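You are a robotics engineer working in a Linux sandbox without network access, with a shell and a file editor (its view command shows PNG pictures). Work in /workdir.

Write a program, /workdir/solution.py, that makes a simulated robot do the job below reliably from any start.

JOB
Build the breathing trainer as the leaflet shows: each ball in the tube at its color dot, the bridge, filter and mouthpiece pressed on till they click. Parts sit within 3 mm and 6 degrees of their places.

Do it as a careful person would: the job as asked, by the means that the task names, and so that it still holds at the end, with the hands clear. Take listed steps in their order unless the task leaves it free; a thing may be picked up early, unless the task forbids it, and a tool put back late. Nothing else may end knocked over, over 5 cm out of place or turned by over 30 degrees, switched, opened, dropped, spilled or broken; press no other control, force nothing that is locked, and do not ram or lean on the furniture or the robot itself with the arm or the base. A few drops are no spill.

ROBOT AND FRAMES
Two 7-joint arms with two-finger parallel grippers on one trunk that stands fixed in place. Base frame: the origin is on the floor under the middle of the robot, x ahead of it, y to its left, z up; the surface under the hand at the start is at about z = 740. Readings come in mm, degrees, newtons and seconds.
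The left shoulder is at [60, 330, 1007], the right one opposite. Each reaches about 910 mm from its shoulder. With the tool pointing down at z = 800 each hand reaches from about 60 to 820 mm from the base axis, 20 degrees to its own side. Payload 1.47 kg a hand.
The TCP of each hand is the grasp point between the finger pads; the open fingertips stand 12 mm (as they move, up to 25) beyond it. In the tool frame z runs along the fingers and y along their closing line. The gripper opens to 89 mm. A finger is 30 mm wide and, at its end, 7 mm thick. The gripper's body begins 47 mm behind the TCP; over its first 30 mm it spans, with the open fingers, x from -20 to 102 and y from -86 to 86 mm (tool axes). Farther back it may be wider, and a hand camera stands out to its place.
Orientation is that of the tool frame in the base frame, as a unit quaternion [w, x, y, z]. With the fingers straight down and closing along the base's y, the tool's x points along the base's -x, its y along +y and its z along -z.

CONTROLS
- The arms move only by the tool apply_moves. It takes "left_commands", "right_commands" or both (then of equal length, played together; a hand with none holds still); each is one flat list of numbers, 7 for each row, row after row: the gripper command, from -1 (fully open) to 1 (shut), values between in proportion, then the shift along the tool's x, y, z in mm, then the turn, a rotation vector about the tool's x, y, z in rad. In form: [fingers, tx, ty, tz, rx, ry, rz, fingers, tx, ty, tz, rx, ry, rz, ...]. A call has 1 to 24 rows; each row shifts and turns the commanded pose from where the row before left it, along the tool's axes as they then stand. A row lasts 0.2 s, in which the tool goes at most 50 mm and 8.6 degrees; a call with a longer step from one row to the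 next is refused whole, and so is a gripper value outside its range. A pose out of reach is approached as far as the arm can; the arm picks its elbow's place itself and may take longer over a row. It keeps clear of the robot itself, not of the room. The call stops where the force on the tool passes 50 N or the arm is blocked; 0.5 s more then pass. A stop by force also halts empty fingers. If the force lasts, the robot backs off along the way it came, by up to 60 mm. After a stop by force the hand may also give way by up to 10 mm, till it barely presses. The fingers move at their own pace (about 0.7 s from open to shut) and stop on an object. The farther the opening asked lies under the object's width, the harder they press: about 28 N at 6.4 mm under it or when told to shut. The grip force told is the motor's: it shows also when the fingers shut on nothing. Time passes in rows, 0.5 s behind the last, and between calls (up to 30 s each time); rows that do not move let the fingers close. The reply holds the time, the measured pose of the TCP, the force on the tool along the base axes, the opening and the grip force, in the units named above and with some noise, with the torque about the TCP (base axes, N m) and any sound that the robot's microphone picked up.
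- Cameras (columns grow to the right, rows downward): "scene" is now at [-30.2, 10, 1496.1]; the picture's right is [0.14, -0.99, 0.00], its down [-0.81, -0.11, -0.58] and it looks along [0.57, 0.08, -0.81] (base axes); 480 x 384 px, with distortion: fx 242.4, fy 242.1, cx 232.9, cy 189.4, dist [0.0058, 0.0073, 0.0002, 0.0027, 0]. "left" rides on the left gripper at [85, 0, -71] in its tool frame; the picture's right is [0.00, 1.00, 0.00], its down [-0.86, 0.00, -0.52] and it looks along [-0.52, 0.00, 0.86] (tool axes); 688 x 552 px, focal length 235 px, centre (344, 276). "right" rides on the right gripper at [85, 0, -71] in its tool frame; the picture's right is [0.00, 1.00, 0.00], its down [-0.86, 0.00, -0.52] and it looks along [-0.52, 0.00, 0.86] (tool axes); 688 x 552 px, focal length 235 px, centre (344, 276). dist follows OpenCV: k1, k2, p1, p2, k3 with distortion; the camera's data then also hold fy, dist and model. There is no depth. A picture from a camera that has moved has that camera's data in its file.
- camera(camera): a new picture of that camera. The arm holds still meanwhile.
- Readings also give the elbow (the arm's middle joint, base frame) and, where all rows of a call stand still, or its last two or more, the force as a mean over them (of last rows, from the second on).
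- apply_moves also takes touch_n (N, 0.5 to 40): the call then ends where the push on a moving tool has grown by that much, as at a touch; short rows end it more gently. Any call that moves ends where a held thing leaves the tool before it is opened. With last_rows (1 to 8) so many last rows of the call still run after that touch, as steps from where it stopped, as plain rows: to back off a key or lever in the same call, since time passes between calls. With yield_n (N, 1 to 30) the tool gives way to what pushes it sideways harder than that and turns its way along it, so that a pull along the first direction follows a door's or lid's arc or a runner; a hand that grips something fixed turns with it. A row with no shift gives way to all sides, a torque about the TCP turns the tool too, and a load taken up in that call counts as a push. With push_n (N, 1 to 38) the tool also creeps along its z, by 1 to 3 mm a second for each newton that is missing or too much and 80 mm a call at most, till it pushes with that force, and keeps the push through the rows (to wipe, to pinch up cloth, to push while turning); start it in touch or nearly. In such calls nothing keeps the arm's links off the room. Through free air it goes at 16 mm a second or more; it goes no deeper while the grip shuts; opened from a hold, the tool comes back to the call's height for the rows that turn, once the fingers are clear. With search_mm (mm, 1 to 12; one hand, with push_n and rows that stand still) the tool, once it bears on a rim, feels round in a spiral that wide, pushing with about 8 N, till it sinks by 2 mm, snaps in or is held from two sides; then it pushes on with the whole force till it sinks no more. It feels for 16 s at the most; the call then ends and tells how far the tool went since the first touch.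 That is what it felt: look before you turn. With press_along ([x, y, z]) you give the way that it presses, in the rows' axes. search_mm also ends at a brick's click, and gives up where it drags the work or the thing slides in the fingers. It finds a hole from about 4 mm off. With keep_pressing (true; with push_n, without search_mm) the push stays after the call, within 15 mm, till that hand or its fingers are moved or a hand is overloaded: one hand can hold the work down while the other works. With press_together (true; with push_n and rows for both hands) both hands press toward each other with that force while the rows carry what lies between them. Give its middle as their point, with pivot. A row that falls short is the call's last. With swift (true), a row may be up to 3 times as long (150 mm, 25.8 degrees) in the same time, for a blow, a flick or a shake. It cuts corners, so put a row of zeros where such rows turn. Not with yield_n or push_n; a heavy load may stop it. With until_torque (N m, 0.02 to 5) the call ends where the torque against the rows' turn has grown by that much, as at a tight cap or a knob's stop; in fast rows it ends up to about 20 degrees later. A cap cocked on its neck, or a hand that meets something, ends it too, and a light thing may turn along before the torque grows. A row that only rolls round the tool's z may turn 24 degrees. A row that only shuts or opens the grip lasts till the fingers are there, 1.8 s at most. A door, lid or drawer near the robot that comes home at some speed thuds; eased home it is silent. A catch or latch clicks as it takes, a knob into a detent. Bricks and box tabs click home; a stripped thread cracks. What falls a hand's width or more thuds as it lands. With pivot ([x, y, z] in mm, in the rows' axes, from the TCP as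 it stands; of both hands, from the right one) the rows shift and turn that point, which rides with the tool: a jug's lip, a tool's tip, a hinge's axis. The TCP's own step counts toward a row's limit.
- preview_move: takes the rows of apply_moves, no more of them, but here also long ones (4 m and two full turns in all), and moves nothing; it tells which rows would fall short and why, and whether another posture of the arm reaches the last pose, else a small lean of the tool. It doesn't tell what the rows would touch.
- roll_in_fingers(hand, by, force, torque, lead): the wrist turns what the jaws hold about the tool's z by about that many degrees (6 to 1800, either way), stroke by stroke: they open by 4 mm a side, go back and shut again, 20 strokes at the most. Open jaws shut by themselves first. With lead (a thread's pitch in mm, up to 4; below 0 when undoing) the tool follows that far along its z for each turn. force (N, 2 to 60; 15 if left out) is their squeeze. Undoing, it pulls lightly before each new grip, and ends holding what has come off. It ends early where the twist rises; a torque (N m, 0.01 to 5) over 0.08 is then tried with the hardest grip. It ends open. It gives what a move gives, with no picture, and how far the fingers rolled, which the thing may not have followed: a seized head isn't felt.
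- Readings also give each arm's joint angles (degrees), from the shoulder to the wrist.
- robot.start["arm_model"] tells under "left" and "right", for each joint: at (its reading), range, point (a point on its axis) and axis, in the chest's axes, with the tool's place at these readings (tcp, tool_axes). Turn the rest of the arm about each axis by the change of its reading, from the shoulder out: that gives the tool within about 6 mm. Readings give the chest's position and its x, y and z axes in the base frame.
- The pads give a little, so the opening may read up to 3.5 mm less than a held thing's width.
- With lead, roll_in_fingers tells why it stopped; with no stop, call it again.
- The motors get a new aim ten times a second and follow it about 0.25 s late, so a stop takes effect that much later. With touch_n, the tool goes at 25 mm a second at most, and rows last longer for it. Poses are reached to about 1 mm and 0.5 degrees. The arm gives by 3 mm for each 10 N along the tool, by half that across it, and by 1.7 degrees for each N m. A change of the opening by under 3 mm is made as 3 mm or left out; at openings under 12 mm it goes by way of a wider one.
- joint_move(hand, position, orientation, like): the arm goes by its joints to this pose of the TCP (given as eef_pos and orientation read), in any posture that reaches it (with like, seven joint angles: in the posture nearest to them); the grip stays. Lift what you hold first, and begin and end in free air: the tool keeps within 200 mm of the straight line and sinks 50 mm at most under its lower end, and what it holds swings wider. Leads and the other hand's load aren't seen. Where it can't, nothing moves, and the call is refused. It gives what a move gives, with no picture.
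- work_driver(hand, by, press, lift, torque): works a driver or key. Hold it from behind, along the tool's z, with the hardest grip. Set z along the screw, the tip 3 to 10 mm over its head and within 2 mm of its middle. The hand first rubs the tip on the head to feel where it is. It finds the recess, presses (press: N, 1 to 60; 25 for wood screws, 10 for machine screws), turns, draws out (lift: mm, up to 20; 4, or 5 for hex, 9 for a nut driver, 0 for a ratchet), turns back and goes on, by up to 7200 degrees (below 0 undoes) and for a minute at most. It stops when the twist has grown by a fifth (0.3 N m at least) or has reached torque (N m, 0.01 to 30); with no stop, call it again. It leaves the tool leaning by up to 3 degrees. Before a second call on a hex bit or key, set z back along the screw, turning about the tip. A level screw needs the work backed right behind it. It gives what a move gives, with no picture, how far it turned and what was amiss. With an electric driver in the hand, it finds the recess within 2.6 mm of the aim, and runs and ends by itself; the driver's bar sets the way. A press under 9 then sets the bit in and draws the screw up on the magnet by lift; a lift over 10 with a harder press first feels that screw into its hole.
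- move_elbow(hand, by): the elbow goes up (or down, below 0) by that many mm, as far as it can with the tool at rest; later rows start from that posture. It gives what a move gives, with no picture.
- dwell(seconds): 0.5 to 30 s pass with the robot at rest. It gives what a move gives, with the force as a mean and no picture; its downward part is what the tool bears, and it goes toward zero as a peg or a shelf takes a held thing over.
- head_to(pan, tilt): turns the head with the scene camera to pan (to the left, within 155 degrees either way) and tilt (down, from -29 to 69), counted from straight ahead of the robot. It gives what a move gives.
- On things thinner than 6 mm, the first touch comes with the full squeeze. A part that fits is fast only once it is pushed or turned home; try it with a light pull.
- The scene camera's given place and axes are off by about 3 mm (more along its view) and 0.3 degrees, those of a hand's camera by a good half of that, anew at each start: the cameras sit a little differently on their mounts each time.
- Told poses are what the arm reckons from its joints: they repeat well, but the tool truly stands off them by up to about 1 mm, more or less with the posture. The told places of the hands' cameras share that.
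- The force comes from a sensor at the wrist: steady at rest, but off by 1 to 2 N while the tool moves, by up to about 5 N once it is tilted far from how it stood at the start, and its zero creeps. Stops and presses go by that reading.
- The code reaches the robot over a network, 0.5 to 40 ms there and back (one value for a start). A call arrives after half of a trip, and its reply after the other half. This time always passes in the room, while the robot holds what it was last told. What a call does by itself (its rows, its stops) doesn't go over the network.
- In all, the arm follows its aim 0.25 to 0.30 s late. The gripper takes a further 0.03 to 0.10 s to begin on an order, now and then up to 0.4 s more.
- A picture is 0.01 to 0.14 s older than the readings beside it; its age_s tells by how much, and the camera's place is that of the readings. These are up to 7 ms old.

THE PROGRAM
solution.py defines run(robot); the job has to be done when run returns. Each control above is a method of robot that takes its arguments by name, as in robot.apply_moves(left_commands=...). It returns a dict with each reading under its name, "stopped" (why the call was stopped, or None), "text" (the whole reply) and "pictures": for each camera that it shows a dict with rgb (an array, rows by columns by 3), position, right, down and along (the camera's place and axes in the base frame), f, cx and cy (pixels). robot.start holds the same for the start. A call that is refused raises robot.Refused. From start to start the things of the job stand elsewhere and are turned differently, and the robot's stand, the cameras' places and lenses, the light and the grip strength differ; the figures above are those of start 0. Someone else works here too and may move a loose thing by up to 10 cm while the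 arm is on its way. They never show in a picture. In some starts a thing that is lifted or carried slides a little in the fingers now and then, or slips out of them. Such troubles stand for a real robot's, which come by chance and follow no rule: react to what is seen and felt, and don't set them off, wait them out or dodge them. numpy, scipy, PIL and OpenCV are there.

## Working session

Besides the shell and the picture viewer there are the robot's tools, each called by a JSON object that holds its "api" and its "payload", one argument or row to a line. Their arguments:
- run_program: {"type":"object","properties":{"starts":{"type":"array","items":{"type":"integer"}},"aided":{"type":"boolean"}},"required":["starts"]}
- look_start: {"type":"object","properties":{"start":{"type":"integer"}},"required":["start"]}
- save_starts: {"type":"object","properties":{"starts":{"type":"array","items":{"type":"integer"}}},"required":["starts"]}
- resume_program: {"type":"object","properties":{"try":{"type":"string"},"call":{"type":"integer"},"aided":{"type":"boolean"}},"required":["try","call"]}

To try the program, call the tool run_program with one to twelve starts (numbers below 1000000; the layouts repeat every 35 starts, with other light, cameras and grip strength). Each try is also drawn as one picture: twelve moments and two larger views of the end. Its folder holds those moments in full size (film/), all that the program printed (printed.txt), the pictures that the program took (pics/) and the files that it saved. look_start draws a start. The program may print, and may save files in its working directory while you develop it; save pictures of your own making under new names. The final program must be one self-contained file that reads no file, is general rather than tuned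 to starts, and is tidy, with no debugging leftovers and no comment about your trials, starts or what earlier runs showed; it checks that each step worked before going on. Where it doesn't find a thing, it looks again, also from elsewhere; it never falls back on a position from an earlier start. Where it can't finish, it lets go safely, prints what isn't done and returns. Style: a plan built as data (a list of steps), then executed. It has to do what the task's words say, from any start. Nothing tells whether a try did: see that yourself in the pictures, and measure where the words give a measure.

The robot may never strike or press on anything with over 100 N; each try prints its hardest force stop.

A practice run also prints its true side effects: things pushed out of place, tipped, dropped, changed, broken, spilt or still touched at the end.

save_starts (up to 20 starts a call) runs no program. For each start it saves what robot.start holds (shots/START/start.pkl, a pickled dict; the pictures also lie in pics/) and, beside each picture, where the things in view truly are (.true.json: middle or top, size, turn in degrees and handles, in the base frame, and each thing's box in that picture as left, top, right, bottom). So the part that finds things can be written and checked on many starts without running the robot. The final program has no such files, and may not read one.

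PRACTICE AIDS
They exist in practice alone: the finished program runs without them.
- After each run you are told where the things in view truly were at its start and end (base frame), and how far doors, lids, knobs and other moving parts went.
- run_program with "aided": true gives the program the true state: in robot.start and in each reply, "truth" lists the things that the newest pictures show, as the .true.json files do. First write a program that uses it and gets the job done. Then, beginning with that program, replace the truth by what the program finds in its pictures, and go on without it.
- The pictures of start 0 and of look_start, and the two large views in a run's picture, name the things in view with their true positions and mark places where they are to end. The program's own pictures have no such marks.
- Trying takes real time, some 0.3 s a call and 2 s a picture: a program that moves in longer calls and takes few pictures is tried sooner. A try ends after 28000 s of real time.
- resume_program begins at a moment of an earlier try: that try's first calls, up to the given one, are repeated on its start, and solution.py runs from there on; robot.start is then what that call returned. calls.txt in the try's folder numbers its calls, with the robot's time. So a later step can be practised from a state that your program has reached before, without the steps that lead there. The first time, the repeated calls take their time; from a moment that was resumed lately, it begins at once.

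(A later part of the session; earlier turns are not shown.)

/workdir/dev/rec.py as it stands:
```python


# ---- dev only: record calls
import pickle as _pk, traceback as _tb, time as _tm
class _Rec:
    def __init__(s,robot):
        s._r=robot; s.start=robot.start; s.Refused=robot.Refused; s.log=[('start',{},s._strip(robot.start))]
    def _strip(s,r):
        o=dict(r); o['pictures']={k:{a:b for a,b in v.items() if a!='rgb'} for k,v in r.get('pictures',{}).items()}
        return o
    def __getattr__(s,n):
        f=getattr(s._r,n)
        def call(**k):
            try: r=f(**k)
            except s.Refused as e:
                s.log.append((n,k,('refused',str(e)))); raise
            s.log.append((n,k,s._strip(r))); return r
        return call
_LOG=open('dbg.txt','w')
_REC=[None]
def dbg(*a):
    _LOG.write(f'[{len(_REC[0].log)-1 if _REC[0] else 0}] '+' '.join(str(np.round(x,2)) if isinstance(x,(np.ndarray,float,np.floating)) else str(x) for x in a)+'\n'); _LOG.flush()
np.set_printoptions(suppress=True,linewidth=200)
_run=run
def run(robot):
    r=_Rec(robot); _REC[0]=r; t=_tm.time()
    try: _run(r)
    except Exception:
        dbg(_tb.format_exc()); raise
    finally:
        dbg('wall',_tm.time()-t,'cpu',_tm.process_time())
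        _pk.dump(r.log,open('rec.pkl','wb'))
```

```bash
cd /workdir && wc -l dev/p*.py dev/rec.py && cat dev/build.sh && cat dev/p1_head.py dev/p2_vision.py
```

```text
   90 dev/p1_head.py
  296 dev/p2_vision.py
  232 dev/p3_shapes.py
   78 dev/p4_ground.py
  147 dev/p5_arm.py
   74 dev/p6_plan.py
  453 dev/p7_job.py
   32 dev/rec.py
 1402 total
#!/bin/bash
# build.sh [final]
cd /workdir
if [ "$1" = final ]; then cat dev/p[0-9]_*.py | grep -v '^ *dbg(' > solution.py; else cat dev/p[0-9]_*.py dev/rec.py > solution.py; fi
python -c "import ast;ast.parse(open('solution.py').read())" && wc -l solution.py
"""Build the breathing trainer: tubes, balls, bridge, filter, mouthpiece.

Lengths are in mm, angles in degrees, forces in newtons, places in the base frame.
"""
import math
from collections import Counter, namedtuple
from dataclasses import dataclass
from functools import lru_cache
from itertools import permutations, product

import cv2
import numpy as np
from scipy.spatial import cKDTree
from scipy.spatial.transform import Rotation

UP = np.array([0.0, 0.0, 1.0])


class Setback(Exception):
    """A step went wrong in a way that a fresh look and another try may mend."""


# ------------------------------------------------------------------ geometry

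def vec(*values):
    return np.array(values, float)


def unit(v):
    return v / np.linalg.norm(v, axis=-1, keepdims=True)


def wrap(angle, period=360.0):
    return (angle + period / 2) % period - period / 2


def bearing(v):
    return math.degrees(math.atan2(v[1], v[0]))


def turn(yaw, pitch=0.0):
    """The rotation that pitches about y and then yaws about z."""
    return Rotation.from_euler('yz', [pitch, yaw], degrees=True).as_matrix()


class Frame(namedtuple('Frame', 'origin axes')):
    """Where a thing is. A part's origin is the middle of its foot, its z leads to its top."""

    def to_world(self, points):
        return np.asarray(points, float) @ self.axes.T + self.origin

    def to_local(self, points):
        return (np.asarray(points, float) - self.origin) @ self.axes

    def times(self, other):
        return Frame(self.to_world(other.origin), self.axes @ other.axes)

    def inverse(self):
        return Frame(-self.origin @ self.axes, self.axes.T)

    @property
    def yaw(self):
        return bearing(self.axes[:, 1]) - 90

    @property
    def lean(self):
        return math.degrees(math.acos(np.clip(self.axes[2, 2], -1, 1)))


class Pose(namedtuple('Pose', 'point yaw tilt')):
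    """A tool pose with a level closing line. The camera looks toward yaw, and a
    positive tilt swings the fingers that way, too, which lowers the camera."""

    @property
    def frame(self):
        return Frame(self.point, turn(self.yaw, 180 - self.tilt))

    def shifted(self, by):
        return self._replace(point=self.point + by)

    def at_height(self, z):
        return self._replace(point=vec(*self.point[:2], z))

    def toward(self, other, share):
        return Pose(*(a + (b - a) * share for a, b in zip(self, other)))


def tilt_for(up):
    """The tool's tilt at which this direction of the tool frame points up."""
    return math.degrees(math.atan2(-up[0], -up[2]))


# ------------------------------------------------------------------ pictures

Colour = namedtuple('Colour', 'hue spread faint full strongest', defaults=(9,))
COLOURS = {
    'red': Colour(-151, 22, 0.35, 0.8),
    'yellow': Colour(156, 13, 0.35, 0.7),
    'green': Colour(90, 25, 0.2, 0.55),
    'blue': Colour(-16, 28, 0.12, 0.35),
    'teal': Colour(9, 15, 0.08, 0.24, 0.8),
}
SHARP, SOFT = 0.0, 1.8      # blur of the cues in pixels: for measuring, for searching


def ramp(value, low, high):
    return np.clip((value - low) / (high - low), 0, 1)


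def blur(image, sigma):
    return cv2.GaussianBlur(image, (0, 0), sigma) if sigma else image


def slope(image, dx, dy):
    return cv2.Sobel(image, -1, dx, dy, scale=1 / 8 if dx + dy == 1 else 1 / 4)


def without_cast(rgb):
    """The picture with its greys made grey."""
    rgb = rgb.astype(np.float32)
    top = rgb.max(2)
    greys = rgb[(top > 60) & (top < 250) & (rgb.min(2) > 0.6 * top)]
    if not len(greys):
        return rgb
    return rgb / np.median(greys / greys.mean(1, keepdims=True), axis=0)


class View:
    """A picture, the frame of its camera (x right, y down) and maps of cues drawn from it.

    A plain cue tells how well a pixel fits a colour. The cues 'edge' and 'line' have
    a direction, kept as the cosine and sine of twice the angle of their normal.
    """

    def __init__(self, picture, origin):
        self.camera = Frame(np.asarray(origin, float), np.array(
            [picture['right'], picture['down'], picture['along']], float).T)
        self.focal = vec(picture['f'], picture.get('fy', picture['f']))
        self.centre = vec(picture['cx'], picture['cy']) - 0.5
        rgb = picture['rgb']
        if 'dist' in picture:
            lens = np.diag([*self.focal, 1])
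            lens[:2, 2] = self.centre
            rgb = cv2.undistort(rgb, lens, np.array(picture['dist'], float))
        self.rgb = without_cast(rgb)
        self.clear = np.ones(rgb.shape[:2], np.float32)
        self.maps = {}

    def pixels(self, seen):
        """Pixels of points given in the camera's frame."""
        uv = seen[..., :2] / np.maximum(seen[..., 2:], 1) * self.focal + self.centre
        return np.clip(uv, -1e4, 1e4).astype(np.float32)

    def project(self, points):
        return self.pixels(self.camera.to_local(points))

    def hide(self, points):
        """Leave out what lies behind the hull of these points."""
        hull = cv2.convexHull(self.project(points).round().astype(np.int32))
        cv2.fillConvexPoly(self.clear, hull, 0)
        cv2.polylines(self.clear, [hull], True, 0, 5)

    @staticmethod
    def sample(image, uv):
        flat = uv.reshape(-1, 2)
        rows = np.concatenate([flat, np.zeros((-len(flat) % 1024, 2), np.float32)])
        values = cv2.remap(image, rows.reshape(-1, 1024, 2), None, cv2.INTER_LINEAR)
        return values.reshape(len(rows), -1)[:len(flat)].reshape(uv.shape[:-1] + image.shape[2:])

    def cue(self, name, sigma=SHARP):
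        if (name, sigma) not in self.maps:
            if sigma:
                image = blur(self.cue(name), sigma)
                image = image * sigma if image.ndim == 3 else image
            elif name in COLOURS:
                image = self._colour(COLOURS[name])
            else:
                image = getattr(self, '_' + name)()
            self.maps[name, sigma] = image.astype(np.float32)
        return self.maps[name, sigma]

    def _chroma(self):
        red, green, blue = cv2.split(blur(self.rgb, 0.6))
        grey = (red + green + blue) / 3 + 8
        return np.dstack([(blue - red) / grey, 1.15 * (green - (red + blue) / 2) / grey])

    def _tint(self):
        return np.linalg.norm(self.cue('chroma'), axis=2)

    def _light(self):
        return np.log(self.rgb.mean(2) + 12)

    def _colour(self, colour):
        chroma = self.cue('chroma')
        off = wrap(np.degrees(np.arctan2(chroma[..., 1], chroma[..., 0])) - colour.hue)
        tint = self.cue('tint')
        strength = ramp(tint, colour.faint, colour.full) - ramp(tint, colour.strongest, colour.strongest + 0.2)
        return strength * np.exp(-(off / colour.spread) ** 4)

    def _warm(self):
        return self.cue('red') + self.cue('yellow') + self.cue('green')

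    def _white(self):
        light = self.cue('light')
        return ramp(light - blur(light, 14), -0.1, 0.2) * ramp(self.cue('tint'), 0.25, 0.15)

    def _black(self):
        return ramp(self.rgb.max(2), 110, 50)

    def _busy(self):
        """Where the picture shows anything but bare table or board."""
        light = blur(self.cue('light'), 1.0)
        detail = abs(light - blur(light, 2.0))
        rough = (detail > 0.008 + 3 * np.median(detail)).astype(np.uint8)
        rough = cv2.morphologyEx(rough, cv2.MORPH_CLOSE, cv2.getStructuringElement(cv2.MORPH_ELLIPSE, (13, 13)))
        return np.maximum(rough, self.cue('tint') > 0.25)

    def _edge(self):
        image = blur(self.rgb, 0.6)
        gx, gy = slope(image, 1, 0), slope(image, 0, 1)
        xx, yy, xy = (gx * gx).mean(2), (gy * gy).mean(2), (gx * gy).mean(2)
        return self._levelled(xx - yy, 2 * xy, xx + yy, 4.0 ** 2)

    def _line(self, width=1.0):
        image = blur(self.cue('light'), 0.7 * width)
        xx, yy, xy = slope(image, 2, 0), slope(image, 0, 2), slope(image, 1, 1)
        spread = np.hypot(xx - yy, 2 * xy) + 1e-6
        flank = np.hypot(slope(image, 1, 0), slope(image, 0, 1)) / width
        trough = np.clip(np.minimum(xx + yy, spread) - 0.5 * flank, 0, None)
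        return self._levelled((xx - yy) / spread * trough, 2 * xy / spread * trough, trough, 0.03 / width ** 2)

    def _band(self):
        return self._line(2.5)

    @staticmethod
    def _levelled(cosine, sine, strength, noise):
        """Scale a directed cue so that faint and strong marks count nearly alike."""
        level = blur(cv2.dilate(strength, np.ones((5, 5), np.uint8)), 1.5) + noise
        return np.dstack([cosine / level, sine / level])


# ------------------------------------------------------------------ shapes and their matching

Marks = namedtuple('Marks', 'cue weight points tangents faces radii')


def marks(cue, weight, points, tangents=0, faces=0, radii=0):
    """Points of a thing where a cue should show (or, with a weight below 0, should not).

    A point shows when one of its two faces looks at the camera. One with radii lies on
    an axis and is swung out to the outline of the oval with these radii round it.
    """
    points = np.array(points, float).reshape(-1, 3)
    n = len(points)
    return Marks(cue, np.full(n, weight / n), points, np.zeros((n, 3)) + tangents,
                 np.zeros((n, 2, 3)) + faces, np.zeros((n, 2)) + radii)


def rim_faces(out, show):
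    """Where a rim shows: 'always', on the 'near' or the 'far' side of its wall (whose
    normal is out), or as the rim of a solid 'top' or 'bottom'."""
    level = np.zeros_like(out)
    return np.stack({'always': (level, level), 'near': (out, out), 'far': (-out, -out),
                     'top': (out, level + UP), 'bottom': (out, level - UP)}[show], -2)


def ring(cue, weight, radius, z, show='always', at=(0, 0), count=20):
    """A circle or an oval round z."""
    angle = (np.arange(count) + 0.5) * 2 * np.pi / count
    out = np.stack([np.cos(angle), np.sin(angle), 0 * angle], 1)
    scale = np.append(np.zeros(2) + radius, 0)
    return marks(cue, weight, out * scale + (*at, z), np.cross(UP, out) * scale, rim_faces(out, show))


def flanks(cue, weight, radius, low, high, at=(0, 0), count=6):
    """The two outlines of a round or oval wall."""
    points = [(*at, z) for z in np.linspace(low, high, count) for _ in range(2)]
    return marks(cue, weight, points, UP, radii=np.tile([[1], [-1]], (count, 1)) * radius)


def stroke(cue, weight, start, end, count=6, faces=0):
    return marks(cue, weight, np.linspace(start, end, count), vec(*end) - start, faces)


def outline(cue, weight, half, z, show='always', gap=14):
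    """The four sides of a rectangle round z."""
    sides = []
    for out in np.array([(1, 0, 0), (0, 1, 0), (-1, 0, 0), (0, -1, 0)], float):
        middle, reach = out * (*half, 0) + z * UP, np.cross(UP, out) * (*half, 0) * 0.85
        count = max(4, round(2 * np.linalg.norm(reach) / gap))
        sides.append(stroke(cue, weight / 4, middle - reach, middle + reach, count, rim_faces(out, show)))
    return sides


class Shape:
    """All the marks of a thing. A spherical one turns its z to whichever camera sees it."""

    def __init__(self, *groups, spherical=False):
        self.spherical = spherical
        self.cues = np.concatenate([[g.cue] * len(g.points) for g in groups])
        self.weight, self.points, self.tangents, self.faces, self.radii = (
            np.concatenate(column).astype(np.float32) for column in list(zip(*groups))[1:])

    def placed(self, view, origins, axes):
        """Pixels, directions and visibility of the marks, for each of many placings."""
        if self.spherical:
            z = unit(view.camera.origin - origins)
            x = unit(np.cross(view.camera.axes[:, 1], z))
            axes = np.stack([x, np.cross(z, x), z], -1)
        eye = np.einsum('ni,nij->nj', view.camera.origin - origins, axes).astype(np.float32)
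        points = np.tile(self.points, (len(eye), 1, 1))
        shown = np.ones(points.shape[:2], bool)
        swung = self.radii[:, 0] != 0
        if swung.any():
            radii = self.radii[swung]
            toward = (eye[:, None, :2] - self.points[swung, :2]) / abs(radii)
            far = np.linalg.norm(toward, axis=-1, keepdims=True).clip(1, None)
            aside = toward[..., ::-1] * (-1, 1) * np.sign(radii) * np.sqrt(far ** 2 - 1)
            points[:, swung, :2] += (toward + aside) / far ** 2 * abs(radii)
            shown[:, swung] = far[..., 0] > 1.5
        facing = [eye @ f.T >= (f * self.points).sum(1) for f in self.faces.swapaxes(0, 1)]
        to_camera = (axes.swapaxes(1, 2) @ view.camera.axes).astype(np.float32)
        seen = points @ to_camera + view.camera.to_local(origins).astype(np.float32)[:, None]
        along = self.tangents @ to_camera
        run = along[..., :2] * seen[..., 2:] - seen[..., :2] * along[..., 2:]
        uv = view.pixels(seen)
        return uv, run, (shown & (facing[0] | facing[1])) * view.sample(view.clear, uv)

    def evidence(self, view, origins, axes, sigma):
        """What speaks for each placing in one view, and the most that could; glimpses count less."""
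        uv, run, shown = self.placed(view, origins, axes)
        answer = np.zeros(shown.shape, np.float32)
        for cue in set(self.cues):
            own = self.cues == cue
            value = view.sample(view.cue(cue, sigma), uv[:, own])
            if value.ndim == 3:
                x, y = run[:, own, 0], run[:, own, 1]
                value = (value[..., 0] * (y * y - x * x) - value[..., 1] * 2 * x * y) / (x * x + y * y + 1e-6)
            answer[:, own] = value
        most = shown @ self.weight.clip(0, None)
        return np.array([(answer * shown) @ self.weight, most]) * ramp(most, 0.1, 0.6)

    def score(self, views, origins, axes, sigma=SHARP):
        """How well the views show the thing at each placing: 0 not at all, 1 perfectly."""
        scores = []
        for i in range(0, len(origins), 4000):
            got, most = np.sum([self.evidence(view, origins[i:i + 4000], axes[i:i + 4000], sigma)
                                for view in views], axis=0)
            scores.append(got / np.maximum(most + 0.05, 0.75 * min(len(views), 2)))
        return np.concatenate(scores)

    def rate(self, views, frame):
        return float(self.score(views, frame.origin[None], frame.axes[None])[0])


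Match = namedtuple('Match', 'frame score')


def fit(shape, views, guess, leeway, axes=np.eye(3), pivot=(0, 0, 0), trust=0.004, rough=True):
    """Improve a guess by sampling ever closer round the best placings.

    leeway holds how far the guess may be off: three shifts along the given axes and
    three turns about them, at the thing's point pivot. trust draws the fit to the guess.
    """
    leeway = np.array(leeway, float)
    free = leeway > 0
    hub = guess.to_world(pivot)

    def placings(samples):
        steps = np.zeros((len(samples), 6))
        steps[:, free] = samples * leeway[free]
        turned = Rotation.from_rotvec(steps[:, 3:] @ axes.T, degrees=True).as_matrix() @ guess.axes
        return hub + steps[:, :3] @ axes.T - turned @ vec(*pivot), turned

    chance = np.random.default_rng(0)
    mean, spread = np.zeros(free.sum()), np.eye(free.sum())
    for sigma in [SOFT] * 4 * rough + [SHARP] * (4 + len(mean)):
        samples = chance.multivariate_normal(mean, spread, 50 * len(mean))
        samples[0] = mean
        merit = shape.score(views, *placings(samples), sigma) - trust * (samples ** 2).sum(1)
        best = samples[np.argsort(-merit)[:7 * len(mean)]]
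        shares = np.linspace(1, 0.2, len(best))
        mean = np.average(best, axis=0, weights=shares)
        spread = 0.8 * np.cov(best.T, aweights=shares).reshape(spread.shape) + 0.2 * spread
    frame = Frame(*(each[0] for each in placings(mean[None])))
    return Match(frame, shape.rate(views, frame))
```

```bash
cd /workdir && cat dev/p3_shapes.py dev/p4_ground.py
```

```text
# ------------------------------------------------------------------ the robot's hand

FULL_OPENING = 88.7
CAMERA_MOUNT = Frame(vec(85, 0, -71), turn(0, -31.1) @ turn(90))


def fingertip_reach(opening):
    """How far the fingertips stand beyond the TCP."""
    return math.sqrt(55 ** 2 - (opening / 2 - 8.9) ** 2) - 30.0


def block(first, second, gap=7):
    """Points that fill the body between two rectangles (z, x from, x to, y from, y to)."""
    points = []
    for z, *sides in np.linspace(first, second, 2 + int(abs(first[0] - second[0]) / gap)):
        xs, ys = (np.linspace(a, b, 2 + int(abs(b - a) / gap)) for a, b in (sides[:2], sides[2:]))
        points += [(x, y, z) for x in xs for y in ys]
    return np.array(points)


@lru_cache
def hand_blocks(opening):
    """The hand in the tool frame: what its camera sees of it, and the rest."""
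    tip, pad = fingertip_reach(opening), opening / 2
    finger = [block((tip, -15, 15, pad, pad + 8), (tip - 37, -15, 15, pad, pad + 8), 4),
              block((tip - 15, -13, 13, pad + 7, pad + 14), (tip - 48, -13, 13, pad + 7, pad + 14)),
              block((tip - 42, -18, 18, pad + 4, pad + 17), (-70, -18, 18, pad + 4, pad + 42))]
    in_sight = finger + [part * (1, -1, 1) for part in finger]
    in_sight.append(block((-47, -20, 20, -52, 52), (-80, -30, 30, -52, 52), 10))
    return in_sight, [block((-80, -58, 35, -52, 52), (-150, -58, 40, -45, 45), 14),
                      block((-150, -48, 48, -48, 48), (-290, -55, 55, -55, 55), 24),
                      block((-74, 85, 102, -25, 25), (-97, 30, 113, -25, 25), 10)]


def open_fingers():
    """The outlines of the fully open fingers, by which a hand's camera is gauged."""
    groups = []
    for side in (1, -1):
        pad = side * FULL_OPENING / 2
        groups += [
            stroke('edge', 0.12, (15, pad + side * 3, 10.65), (15, pad + side * 6.5, 10.65), 4),
            stroke('edge', 0.1, (15, pad + side * 8.2, 9), (15, pad + side * 8.2, -1)),
            stroke('edge', 0.1, (12, pad, 9.4), (-11, pad, 9.4)),
            stroke('edge', 0.1, (-13.15, pad, 6), (-13.15, pad, -18)),
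            stroke('black', 0.1, (15, pad + side * 4, 7), (15, pad + side * 4, -18))]
    return Shape(*groups)


FINGERS = open_fingers()


# ------------------------------------------------------------------ the kit

TABLE_Z, BOARD_Z = 740.0, 749.0
BOARD_HALF = (135, 260)
DOT_X, SOCKET_X = -10, 20           # in the base's frame: x away from its front, y to its left
SLOTS = (17, -17, -51)              # y of the three dots and sockets, from the column on
COLUMN, PORT = (20, 51), (-24, 51)
PLATE_HALF, PLATE_Z, SOCKET_Z, PORT_Z, COLUMN_Z = (44, 76), 15.5, 24.0, 28.5, 121.0
BALL_COLOURS = ('red', 'yellow', 'green')
LEAFLET_HALF, LEAFLET_RISE, LEAFLET_LEAN = 210, 306, 30


def base_shape():
    groups = [*outline('edge', 0.16, (43.7, 75.5), 14.7, 'far'), *outline('blue', 0.15, (39, 71), PLATE_Z, gap=25),
              *outline('blue', -0.25, (54, 86), 0, 'near', gap=25),
              ring('edge', 0.06, 7.5, PORT_Z, at=PORT, count=12), flanks('blue', 0.08, 9, 50, 115, COLUMN)]
    for y in SLOTS:
        groups += [ring('edge', 0.13, 5.8, PLATE_Z, at=(DOT_X, y), count=16),
                   ring('warm', 0.07, 2.5, PLATE_Z, at=(DOT_X, y), count=4),
                   ring('edge', 0.03, 15.25, SOCKET_Z, at=(SOCKET_X, y), count=12)]
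    return Shape(*groups)


def tube_shape():
    return Shape(*[ring(cue, 0.13, 14, z, count=24) for cue in ('line', 'band') for z in (2, 103)],
                 *[ring('line', 0.09, 14, z, count=16) for z in (26.25, 52.5, 78.75)],
                 flanks('line', 0.07, 13.75, 8, 97, count=8), flanks('edge', 0.14, 14.2, 8, 97, count=8),
                 flanks('edge', -0.07, 14.2, -34, -16, count=3), flanks('edge', -0.07, 14.2, 121, 139, count=3))


def ball_shape(colour):
    return Shape(ring('edge', 0.4, 11, 0), ring(colour, 0.3, 8.5, 0, count=10),
                 ring(colour, 0.3, 4, 0, count=5), ring(colour, -0.7, 14.5, 0, count=12), spherical=True)


def bridge_shape():
    return Shape(*outline('edge', 0.45, (16, 68), 18.8, 'far', 8), *outline('edge', 0.3, (15.75, 67.75), 9, 'near', 8),
                 *outline('edge', 0.2, (15.75, 67.75), 20, 'near', 8),
                 *outline('blue', 0.4, (11, 63), 19), *outline('blue', -0.5, (27, 79), 15))


def filter_shape():
    return Shape(ring('edge', 0.3, 23.4, 24.2, 'far', count=32), ring('edge', 0.2, 23, 22.5, 'near', count=32),
                 ring('edge', 0.1, 23, 15.3, 'near', count=32), ring('edge', 0.25, 7.5, 39),
                 ring('white', 0.3, 18, 25, count=12), ring('white', -0.2, 31, 20, count=16))


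def mouthpiece_shape():
    return Shape(flanks('edge', 0.12, 13.75, 2, 15, count=4), flanks('edge', 0.14, 12, 24, 54),
                 flanks('edge', 0.14, (7.8, 13), 62, 83, count=5),
                 ring('edge', 0.12, 13.5, 0.3, 'bottom'), ring('edge', 0.1, 13.5, 17, 'near'),
                 ring('edge', 0.08, (7.8, 12.5), 57, 'near'), ring('edge', 0.12, (7.5, 12), 85.5, 'top'),
                 flanks('teal', 0.2, 7, 22, 52), flanks('teal', 0.12, 9, 5, 13, count=3),
                 flanks('teal', -0.2, 18, 5, 52), stroke('teal', -0.15, (0, 0, 70), (0, 0, 82), 3),
                 stroke('white', 0.06, (0, 0, 66), (0, 0, 80), 3))


def board_shape():
    inner, outer = np.subtract(BOARD_HALF, 9), np.add(BOARD_HALF, 14)
    return Shape(*outline('edge', 0.5, BOARD_HALF, 0, gap=20), *outline('white', 0.5, outer, -5, gap=30),
                 *outline('white', -0.5, inner, 0, gap=30))


def leaflet_shape():
    """The leaflet by its blue prints; its origin is the middle of its lower edge."""
    def on_face(spots):
        return [(0, y, rise) for y, rise in spots] @ turn(0, LEAFLET_LEAN).T
    prints = [(y + dy, rise) for dy in (-22, 0, 22) for y, rise in (
        (150, 170), (50, 170), (-50, 170), (-148, 167), (150, 33), (50, 33), (-50, 44), (-150, 85))]
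    gaps = [(y, rise) for y in (-200, -100, 0, 100, 200) for rise in (20, 80, 145, 215)]
    gaps += [(y, rise) for y in (-150, -50, 50, 150) for rise in (8, 140)]
    return Shape(marks('blue', 1, on_face(prints + [(170, 210), (-60, 106), (-150, 230), (-175, 52)])),
                 marks('blue', -1, on_face(gaps)))


def rod(radius, low, high, at=(0, 0)):
    points = block((low, -radius, radius, -radius, radius), (high, -radius, radius, -radius, radius), 1.9)
    return points[np.hypot(*points[:, :2].T) <= radius + 0.3] + (*at, 0)


def slab(half, low, high):
    sides = (-half[0], half[0], -half[1], half[1])
    return block((low, *sides), (high, *sides), 1.9)


def sphere(radius):
    points = rod(radius, -radius, radius)
    return points[np.linalg.norm(points, axis=1) <= radius + 0.3]


def yaws(period, step):
    return tuple(range(-period // 2, period // 2, step))


# One way to rest: the pitch, how high the thing's middle then is, the yaws that look
# different, the leeway of a fit (along, across, up; roll, pitch, yaw), the least true score.
Rest = namedtuple('Rest', 'pitch height yaws leeway sure')
ROUND = (0,)

# How the fingers take an upright thing: its width there, the height of that place on it, how
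# far from the fingertips it lies, the tool's tilt, and whether they must close along the
# thing's x. A lying one they take at one of the places (width, distance from its foot).
Grip = namedtuple('Grip', 'width height bite tilt square lying', defaults=(0, False, ()))


@dataclass(frozen=True, eq=False)
class Thing:
    name: str
    shape: Shape
    rests: tuple
    colour: str = None      # what its middle looks like
    length: float = 0
    body: np.ndarray = None
    grip: Grip = None

    @property
    def middle(self):
        return vec(0, 0, self.length / 2)

    def rest_at(self, frame):
        return min(self.rests, key=lambda rest: abs(rest.pitch - frame.lean))

    def shown_by(self, match):
        return match.score > self.rest_at(match.frame).sure


BOARD = Thing('board', board_shape(), (Rest(0, 9, yaws(40, 4), (8, 8, 0, 0, 0, 2), 0.3),))
LEAFLET = Thing('leaflet', leaflet_shape(), (Rest(0, 0, yaws(90, 6), (8, 8, 0, 0, 0, 3), 0.45),))
BASE = Thing('base', base_shape(), (Rest(0, 0, yaws(360, 12), (3, 3, 1, 0, 0, 2), 0.45),), 'blue',
             body=np.vstack([slab(PLATE_HALF, 0, PLATE_Z), rod(14, 0, COLUMN_Z, COLUMN), rod(11, 0, PORT_Z, PORT),
                             *[rod(17, 0, SOCKET_Z, (SOCKET_X, y)) for y in SLOTS]]))
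TUBE = Thing('tube', tube_shape(), (Rest(0, 52.5, ROUND, (2, 2, 1, 0, 0, 0), 0.16),
                                    Rest(90, 14, yaws(180, 12), (2, 2, 2, 0, 2, 3), 0.2)),
             None, 105, rod(14, 0, 105), Grip(28, 92, 13, lying=((28, 55), (28, 72), (28, 88))))
BRIDGE = Thing('bridge', bridge_shape(), (Rest(0, 10.5, yaws(180, 12), (3, 3, 1, 0, 0, 3), 0.5),),
               'blue', 21, slab((16, 68), 0, 21), Grip(32, 15, 10, square=True))
FILTER = Thing('filter', filter_shape(), (Rest(0, 19.5, ROUND, (3, 3, 1, 0, 0, 0), 0.45),), None, 39,
               np.vstack([rod(13.5, 0, 15), rod(23, 15, 25), rod(11, 25, 39)]), Grip(22, 33.5, 4.5, 10))
MOUTHPIECE = Thing('mouthpiece', mouthpiece_shape(), (Rest(0, 42.5, yaws(180, 45), (2, 2, 1, 0, 0, 25), 0.35),
                                                      Rest(90, 14, yaws(360, 15), (3, 3, 3, 45, 5, 5), 0.38)),
                   'teal', 85, np.vstack([rod(13.5, 0, 17), rod(12, 17, 85)]),
                   Grip(16, 72, 12, square=True, lying=((24, 37),)))
BALLS = {colour: Thing(f'{colour} ball', ball_shape(colour), (Rest(0, 11, ROUND, (3, 3, 2, 0, 0, 0), 0.52),),
                       colour, 0, sphere(11), Grip(22, 0, 5.5))
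         for colour in BALL_COLOURS}


def refit(thing, views, frame, scale=1.0):
    """Fit a resting thing anew, near where it was."""
    rest = thing.rest_at(frame)
    heading = bearing(frame.axes[:, 2]) if rest.pitch else frame.yaw
    return fit(thing.shape, views, frame, vec(*rest.leeway) * scale, turn(heading), thing.middle)


def search(thing, rest, views, spots, most=2):
    """The best separate matches of a thing that rests on one of these spots, best first."""
    hubs = spots.reshape(-1, 3) + rest.height * UP
    if thing.colour:
        shown = [(view.sample(view.cue(thing.colour, SOFT), uv), view.sample(view.clear, uv))
                 for view in views for uv in [view.project(hubs)]]
        hubs = hubs[sum(fits * clear for fits, clear in shown) > 0.25 * sum(clear for _, clear in shown)]
    if not len(hubs):
        return []
    hubs, headings = np.repeat(hubs, len(rest.yaws), axis=0), np.tile(vec(*rest.yaws), len(hubs))
    chance = np.random.default_rng(0)
    for keep, jitter in ((60, 1.0), (30, 0.5), (most, 0.0)):
        angles = np.stack([np.full_like(headings, rest.pitch), headings], 1)
        axes = Rotation.from_euler('yz', angles, degrees=True).as_matrix()
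        origins = hubs - axes @ thing.middle
        order, best = np.argsort(-thing.shape.score(views, origins, axes, SOFT)), []
        while len(order) and len(best) < keep:
            best.append(order[0])
            order = order[np.linalg.norm(hubs[order] - hubs[order[0]], axis=1) > (6 if jitter else 20)]
        steps = chance.normal(size=(len(best) * 60, 4)) * jitter * (*rest.leeway[:2], 0, rest.leeway[5])
        hubs, headings = np.repeat(hubs[best], 60, 0) + steps[:, :3], np.repeat(headings[best], 60) + steps[:, 3]
    matches = [refit(thing, views, Frame(origins[i], axes[i])) for i in best]
    matches = [refit(thing, views, match.frame) if rest.pitch and thing.shown_by(match) else match
               for match in matches]
    return sorted(matches, key=lambda match: -match.score)


# ------------------------------------------------------------------ the table

def lattice(centre, half, step, z):
    xs, ys = (np.arange(c - h, c + h, step) for c, h in zip(centre, half))
    return np.stack(np.meshgrid(xs, ys, [z], indexing='ij'), -1)[:, :, 0].astype(float)


class Ground:
    """The table round the board as a grid of cells: its height, and where it was seen bare."""

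    CELL, HALF, AHEAD = 2.0, (290, 520), 80

    def __init__(self, board, leaflet):
        self.floor = lattice(board.origin + (self.AHEAD, 0, 0), self.HALF, self.CELL, TABLE_Z)
        self.on_board = (abs(board.to_local(self.floor)[..., :2]) <= BOARD_HALF).all(-1)
        self.floor[self.on_board, 2] = BOARD_Z
        self.fixed = self.floor[..., 2].astype(np.float32)
        if leaflet:
            depth, across = np.moveaxis(leaflet.to_local(self.floor)[..., :2], -1, 0)
            under = (depth > -2) & (depth < 200) & (abs(across) < LEAFLET_HALF + 4)
            rise = (depth + 5) / math.tan(math.radians(LEAFLET_LEAN))
            self.fixed[under] = TABLE_Z + rise[under].clip(0, 270)
        self.bare = np.zeros(self.fixed.shape, bool)

    def cells(self, points):
        index = np.rint((points[..., :2] - self.floor[0, 0, :2]) / self.CELL).astype(int)
        return tuple(np.moveaxis(index.clip(0, np.subtract(self.fixed.shape, 1)), -1, 0))

    def disc(self, radius):
        size = 2 * round(radius / self.CELL) + 1
        return cv2.getStructuringElement(cv2.MORPH_ELLIPSE, (size, size))

    def grown(self, cells, radius):
        return cv2.dilate(cells.astype(np.uint8), self.disc(radius)) > 0

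    def learn(self, view):
        uv = view.project(self.floor + 5 * UP)
        self.bare |= (view.sample(view.clear, uv) > 0.9) & (view.sample(view.cue('busy'), uv) < 0.3)

    def spots(self, step):
        """The places on the floor where something may be."""
        taken = self.grown(~self.bare, 4) & (self.fixed <= BOARD_Z)
        return self.floor[::step, ::step][taken[::step, ::step]]


class Terrain:
    """How high the known things stand on the ground, and how high unknown ones may."""

    PEG_HEIGHT, CUP_HEIGHT = 13, 36

    def __init__(self, ground, bodies, spared=None):
        self.ground, self.spreads = ground, {}
        known = ground.fixed.copy()
        for body in bodies:
            np.maximum.at(known, ground.cells(body), body[:, 2])
        unknown = ~ground.bare
        if spared is not None:
            own = np.zeros_like(unknown)
            own[ground.cells(spared)] = True
            unknown &= ~ground.grown(own, 5)
        unknown = cv2.morphologyEx(unknown.astype(np.uint8), cv2.MORPH_OPEN, ground.disc(4))
        guess = ground.floor[..., 2] + unknown * np.where(ground.on_board, self.PEG_HEIGHT, self.CUP_HEIGHT)
        self.heights = {True: known, False: np.maximum(known, guess).astype(np.float32)}

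    def depths(self, points, margin, known=False):
        """How deep each point is under the top of whatever stands within the margin of it."""
        if (margin, known) not in self.spreads:
            self.spreads[margin, known] = cv2.dilate(self.heights[known], self.ground.disc(margin))
        return self.spreads[margin, known][self.ground.cells(points)] - points[..., 2]

    def risk(self, points):
        """0 for points well clear of everything, over 100 for points in a known thing."""
        near = sum(weight * (self.depths(points, margin, True).max() > -1)
                   for margin, weight in ((0, 100), (2, 12), (4, 6), (8, 3), (14, 1)))
        return near + sum(weight * math.sqrt((self.depths(points, margin) > -1).sum())
                          for margin, weight in ((0, 1.5), (4, 0.5)))
```

```bash
cd /workdir && cat dev/p5_arm.py dev/p6_plan.py dev/rec.py
```

```text
# ------------------------------------------------------------------ an arm

@lru_cache
def hand_points(opening):
    in_sight, rest = hand_blocks(round(opening))
    return np.vstack(in_sight + rest)


class Arm:
    """Moves one hand through poses, and keeps track of the pose last asked of it."""

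    HOME_JOINTS = [-6, -38, 0, 135, 0, 83, -126]
    ROW_SHIFT, ROW_TURN, ROWS = 40, 8, 24

    def __init__(self, robot, name):
        self.robot, self.name, self.reply = robot, name, robot.start
        self.side = 1 if name == 'left' else -1
        self.shoulder = vec(60, 330 * self.side, 1007)
        self.home = Pose(vec(350, 360 * self.side, 1050), 60 * self.side, 0)
        self.aim, self.asked = self.home, self.home.frame
        self.opening = FULL_OPENING
        self.lens = None        # where the camera truly sits on the tool
        self.sounds = ''

    def call(self, control, **arguments):
        self.reply = control(**arguments)
        self.sounds += ' '.join(line for line in self.reply['text'].splitlines() if line.startswith('heard'))

    def reading(self, name):
        return np.array(self.reply[f'{self.name}_{name}'])

    @property
    def width(self):
        return float(self.reading('width'))

    @property
    def tool(self):
        axes = Rotation.from_quat(self.reading('orientation'), scalar_first=True).as_matrix()
        return Frame(self.reading('eef_pos'), axes)

    def posed(self, point, yaw, tilt=0):
        """A pose with its yaw counted so that the wrist needn't turn through its stop."""
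        outward = bearing(point - self.shoulder)
        return Pose(point, outward + self.side * (self.side * (yaw - outward) % 360), tilt)

    def strain(self, pose):
        """A cost for poses near the wrist's stop or far round from the usual yaw."""
        turned = self.side * (pose.yaw - bearing(pose.point - self.shoulder))
        return abs(turned - 90) / 90 + 100 * (not 22 < turned < 335)

    def rows(self, path, shift, swing):
        rows, pose, frame = [], self.aim, self.asked
        for goal in path:
            count = max(1, math.ceil(np.linalg.norm(goal.point - pose.point) / shift),
                        math.ceil(math.hypot(goal.yaw - pose.yaw, goal.tilt - pose.tilt) / swing))
            for i in range(1, count + 1):
                waypoint = pose.toward(goal, i / count)
                step, frame = frame.inverse().times(waypoint.frame), waypoint.frame
                rows.append((waypoint, [1 - 2 * self.opening / FULL_OPENING, *step.origin,
                                        *Rotation.from_matrix(step.axes).as_rotvec()]))
            pose = goal
        return rows

    def commands(self, rows):
        return {self.name + '_commands': [float(value) for _, row in rows for value in row]}

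    def reaches(self, *path):
        rows = self.rows(path, 1000, 50)
        if len(rows) > self.ROWS:
            return False
        try:
            return 'every row is in reach' in self.robot.preview_move(**self.commands(rows))['text']
        except self.robot.Refused:
            return False

    def take_as_asked(self, tool):
        """Count the moves to come from where the tool truly is."""
        yaw = self.aim.yaw + wrap(tool.yaw - self.aim.yaw)
        self.aim, self.asked = Pose(tool.origin, yaw, tilt_for(tool.axes[2])), tool

    def play(self, path, shift, **options):
        """Go through the poses; tell why the arm stopped, if it did."""
        rows = self.rows(path, shift, self.ROW_TURN)
        for i in range(0, len(rows), self.ROWS):
            part = rows[i:i + self.ROWS]
            self.call(self.robot.apply_moves, **self.commands(part), **options)
            self.aim, self.asked = part[-1][0], part[-1][0].frame
            if self.reply['stopped']:
                self.aim = min((pose for pose, _ in part), key=lambda pose: (
                    np.linalg.norm(pose.point - self.tool.origin) + abs(wrap(pose.yaw - self.tool.yaw))))
                self.take_as_asked(self.tool)
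                return self.reply['stopped']
        return None

    def move(self, *path, shift=ROW_SHIFT):
        stopped = self.play(path, shift)
        if stopped:
            raise Setback(f'the {self.name} arm stopped: {stopped}')
        if np.linalg.norm(self.tool.origin - self.aim.point) > 6:
            self.take_as_asked(self.tool)
            raise Setback(f'the {self.name} arm fell short')

    def feel(self, goal, force, shift=5):
        """Move until the tool touches something; tell whether it did."""
        return bool(self.play([goal], shift, touch_n=force))

    def set_fingers(self, opening):
        self.opening = opening
        self.play([self.aim], self.ROW_SHIFT)

    def rest(self):
        """Stand still; give the force on the tool."""
        self.call(self.robot.dwell, seconds=0.5)
        return self.reading('force')

    def go_home(self):
        frame = self.home.frame
        self.call(self.robot.joint_move, hand=self.name, position=frame.origin.tolist(), like=self.HOME_JOINTS,
                  orientation=Rotation.from_matrix(frame.axes).as_quat(scalar_first=True).tolist())
        self.aim, self.asked = self.home, frame

    def snapshot(self):
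        """A picture taken at rest, and the tool's frame in it."""
        self.rest()
        picture = self.robot.camera(camera=self.name)['pictures'][self.name]
        axes = np.array([picture['right'], picture['down'], picture['along']]).T @ CAMERA_MOUNT.axes.T
        self.take_as_asked(Frame(self.reading('eef_pos'), Rotation.from_matrix(axes).as_matrix()))
        return picture, self.asked

    def gauge_camera(self, snapshots):
        """Find where the camera sits from where the open fingers show in its pictures."""
        axes = dict(zip(('right', 'down', 'along'), CAMERA_MOUNT.axes.T))
        views = [View({**picture, **axes}, CAMERA_MOUNT.origin) for picture, _ in snapshots]
        match = fit(FINGERS, views, Frame(np.zeros(3), np.eye(3)), (2, 2, 2, 0, 0, 0))
        self.lens = CAMERA_MOUNT.origin - match.frame.origin

    def view(self, snapshot):
        picture, tool = snapshot
        view = View(picture, tool.to_world(self.lens))
        for part in hand_blocks(round(self.width))[0]:
            view.hide(tool.to_world(part))
        return view

    def look(self):
        return self.view(self.snapshot())


# ------------------------------------------------------------------ grasps

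Grasp = namedtuple('Grasp', 'cost pose opening width held contact')


def upright_holds(thing, frame):
    """Ways to hold a standing thing: (cost, frame, width, place on it, yaw, tilt, place on the pads)."""
    grip = thing.grip
    headings = (frame.yaw + 90, frame.yaw - 90) if grip.square else range(0, 360, 15)
    for yaw, shift in product(headings, (0,) if grip.tilt else (0, 4, -4, 8, -8)):
        yield abs(shift) * 0.7, frame, grip.width, grip.height, yaw, grip.tilt, (shift, grip.bite)


def lying_holds(thing, frame):
    """Ways to hold a lying thing such that a quarter turn of the hand stands it up."""
    ends = [frame]
    if thing is TUBE:
        ends.append(frame.times(Frame(vec(0, 0, thing.length), turn(0, 180))))
    for end, (width, along), slant, side, bite in product(
            ends, thing.grip.lying, (55, 45, 35, 25, 12, 0), (1, -1), (11, 8.5)):
        sine, cosine = math.sin(math.radians(slant)), math.cos(math.radians(slant))
        shift = max(0, 15 - bite / (2 * sine)) if slant else 0
        yield (abs(slant - 38) / 10 + 11 - bite, end, width, along, bearing(-side * end.axes[:, 2]),
               side * slant, (side * shift, (bite - (15 - shift) * sine) / cosine))


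def upright_pose(held, foot, yaw):
    """The tool pose with this yaw that stands a held thing upright with its foot there."""
    pose = Pose(np.zeros(3), yaw, tilt_for(held.axes[:, 2]))
    return pose.shifted(foot - pose.frame.to_world(held.origin))


def grasps(arm, thing, frame, terrain):
    """The grasps that keep the hand off all known things, best first."""
    lying, found = thing.rest_at(frame).pitch > 0, []
    for cost, end, width, along, yaw, tilt, (shift, bite) in (lying_holds if lying else upright_holds)(thing, frame):
        contact = vec(shift, 0, fingertip_reach(width) - bite)
        point = end.to_world(along * UP) - Pose(np.zeros(3), yaw, tilt).frame.to_world(contact)
        pose = arm.posed(point, yaw, tilt)
        held = pose.frame.inverse().times(end)
        if lying and upright_pose(held, np.zeros(3), 0).frame.to_world(hand_points(width))[:, 2].min() < 14:
            continue
        for gap, toll in ((8, 0), (4, 2.5)):
            points = np.vstack([hand_points(width + 2 * gap), hand_points(width)])
            risk = terrain.risk(pose.frame.to_world(points))
            found.append(Grasp(cost + toll + risk + arm.strain(pose), pose, width + 2 * gap, width, held, contact))
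    return sorted((grasp for grasp in found if grasp.cost < 100), key=lambda grasp: grasp.cost)


# ------------------------------------------------------------------ the plan

# seat: where the part's origin belongs, in the base's frame; entry: its height where it first
# meets what takes it; stances: tool yaws to choose from, each with the offset from which the
# hand's camera sees both the part and the base; action: the method of Job that brings it home.
Step = namedtuple('Step', 'name thing seat entry stances action')


def make_plan(dot_colours):
    """The leaflet's steps, in its order."""
    slots = list(zip(SLOTS, dot_colours))
    return [
        *[Step(f'tube at the {colour} dot', TUBE, (SOCKET_X, y, PLATE_Z), SOCKET_Z,
               [(90, (35, 0))], 'set_in') for y, colour in slots],
        *[Step(f'{colour} ball in its tube', BALLS[colour], (SOCKET_X, y, PLATE_Z + 11), 131,
               [(yaw, (-35, 0)) for yaw in (0, 30, -30)], 'drop_in') for y, colour in slots],
        Step('bridge on the tubes', BRIDGE, (SOCKET_X, 0, 113.5), COLUMN_Z,
             [(90, (0, 70)), (-90, (0, -70))], 'press_on'),
        Step('filter on the port', FILTER, (*PORT, 16), PORT_Z,
             [(yaw, (-20, 20)) for yaw in (0, 15, -15)], 'press_on'),
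        Step('mouthpiece on the filter', MOUTHPIECE, (*PORT, 41.5), 55,
             [(90, (-35, 0)), (-90, (-35, 0))], 'press_on'),
    ]


# ---- dev only: record calls
import pickle as _pk, traceback as _tb, time as _tm
class _Rec:
    def __init__(s,robot):
        s._r=robot; s.start=robot.start; s.Refused=robot.Refused; s.log=[('start',{},s._strip(robot.start))]
    def _strip(s,r):
        o=dict(r); o['pictures']={k:{a:b for a,b in v.items() if a!='rgb'} for k,v in r.get('pictures',{}).items()}
        return o
    def __getattr__(s,n):
        f=getattr(s._r,n)
        def call(**k):
            try: r=f(**k)
            except s.Refused as e:
                s.log.append((n,k,('refused',str(e)))); raise
            s.log.append((n,k,s._strip(r))); return r
        return call
_LOG=open('dbg.txt','w')
_REC=[None]
def dbg(*a):
    _LOG.write(f'[{len(_REC[0].log)-1 if _REC[0] else 0}] '+' '.join(str(np.round(x,2)) if isinstance(x,(np.ndarray,float,np.floating)) else str(x) for x in a)+'\n'); _LOG.flush()
np.set_printoptions(suppress=True,linewidth=200)
_run=run
def run(robot):
    r=_Rec(robot); _REC[0]=r; t=_tm.time()
    try: _run(r)
    except Exception:
        dbg(_tb.format_exc()); raise
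    finally:
        dbg('wall',_tm.time()-t,'cpu',_tm.process_time())
        _pk.dump(r.log,open('rec.pkl','wb'))
```

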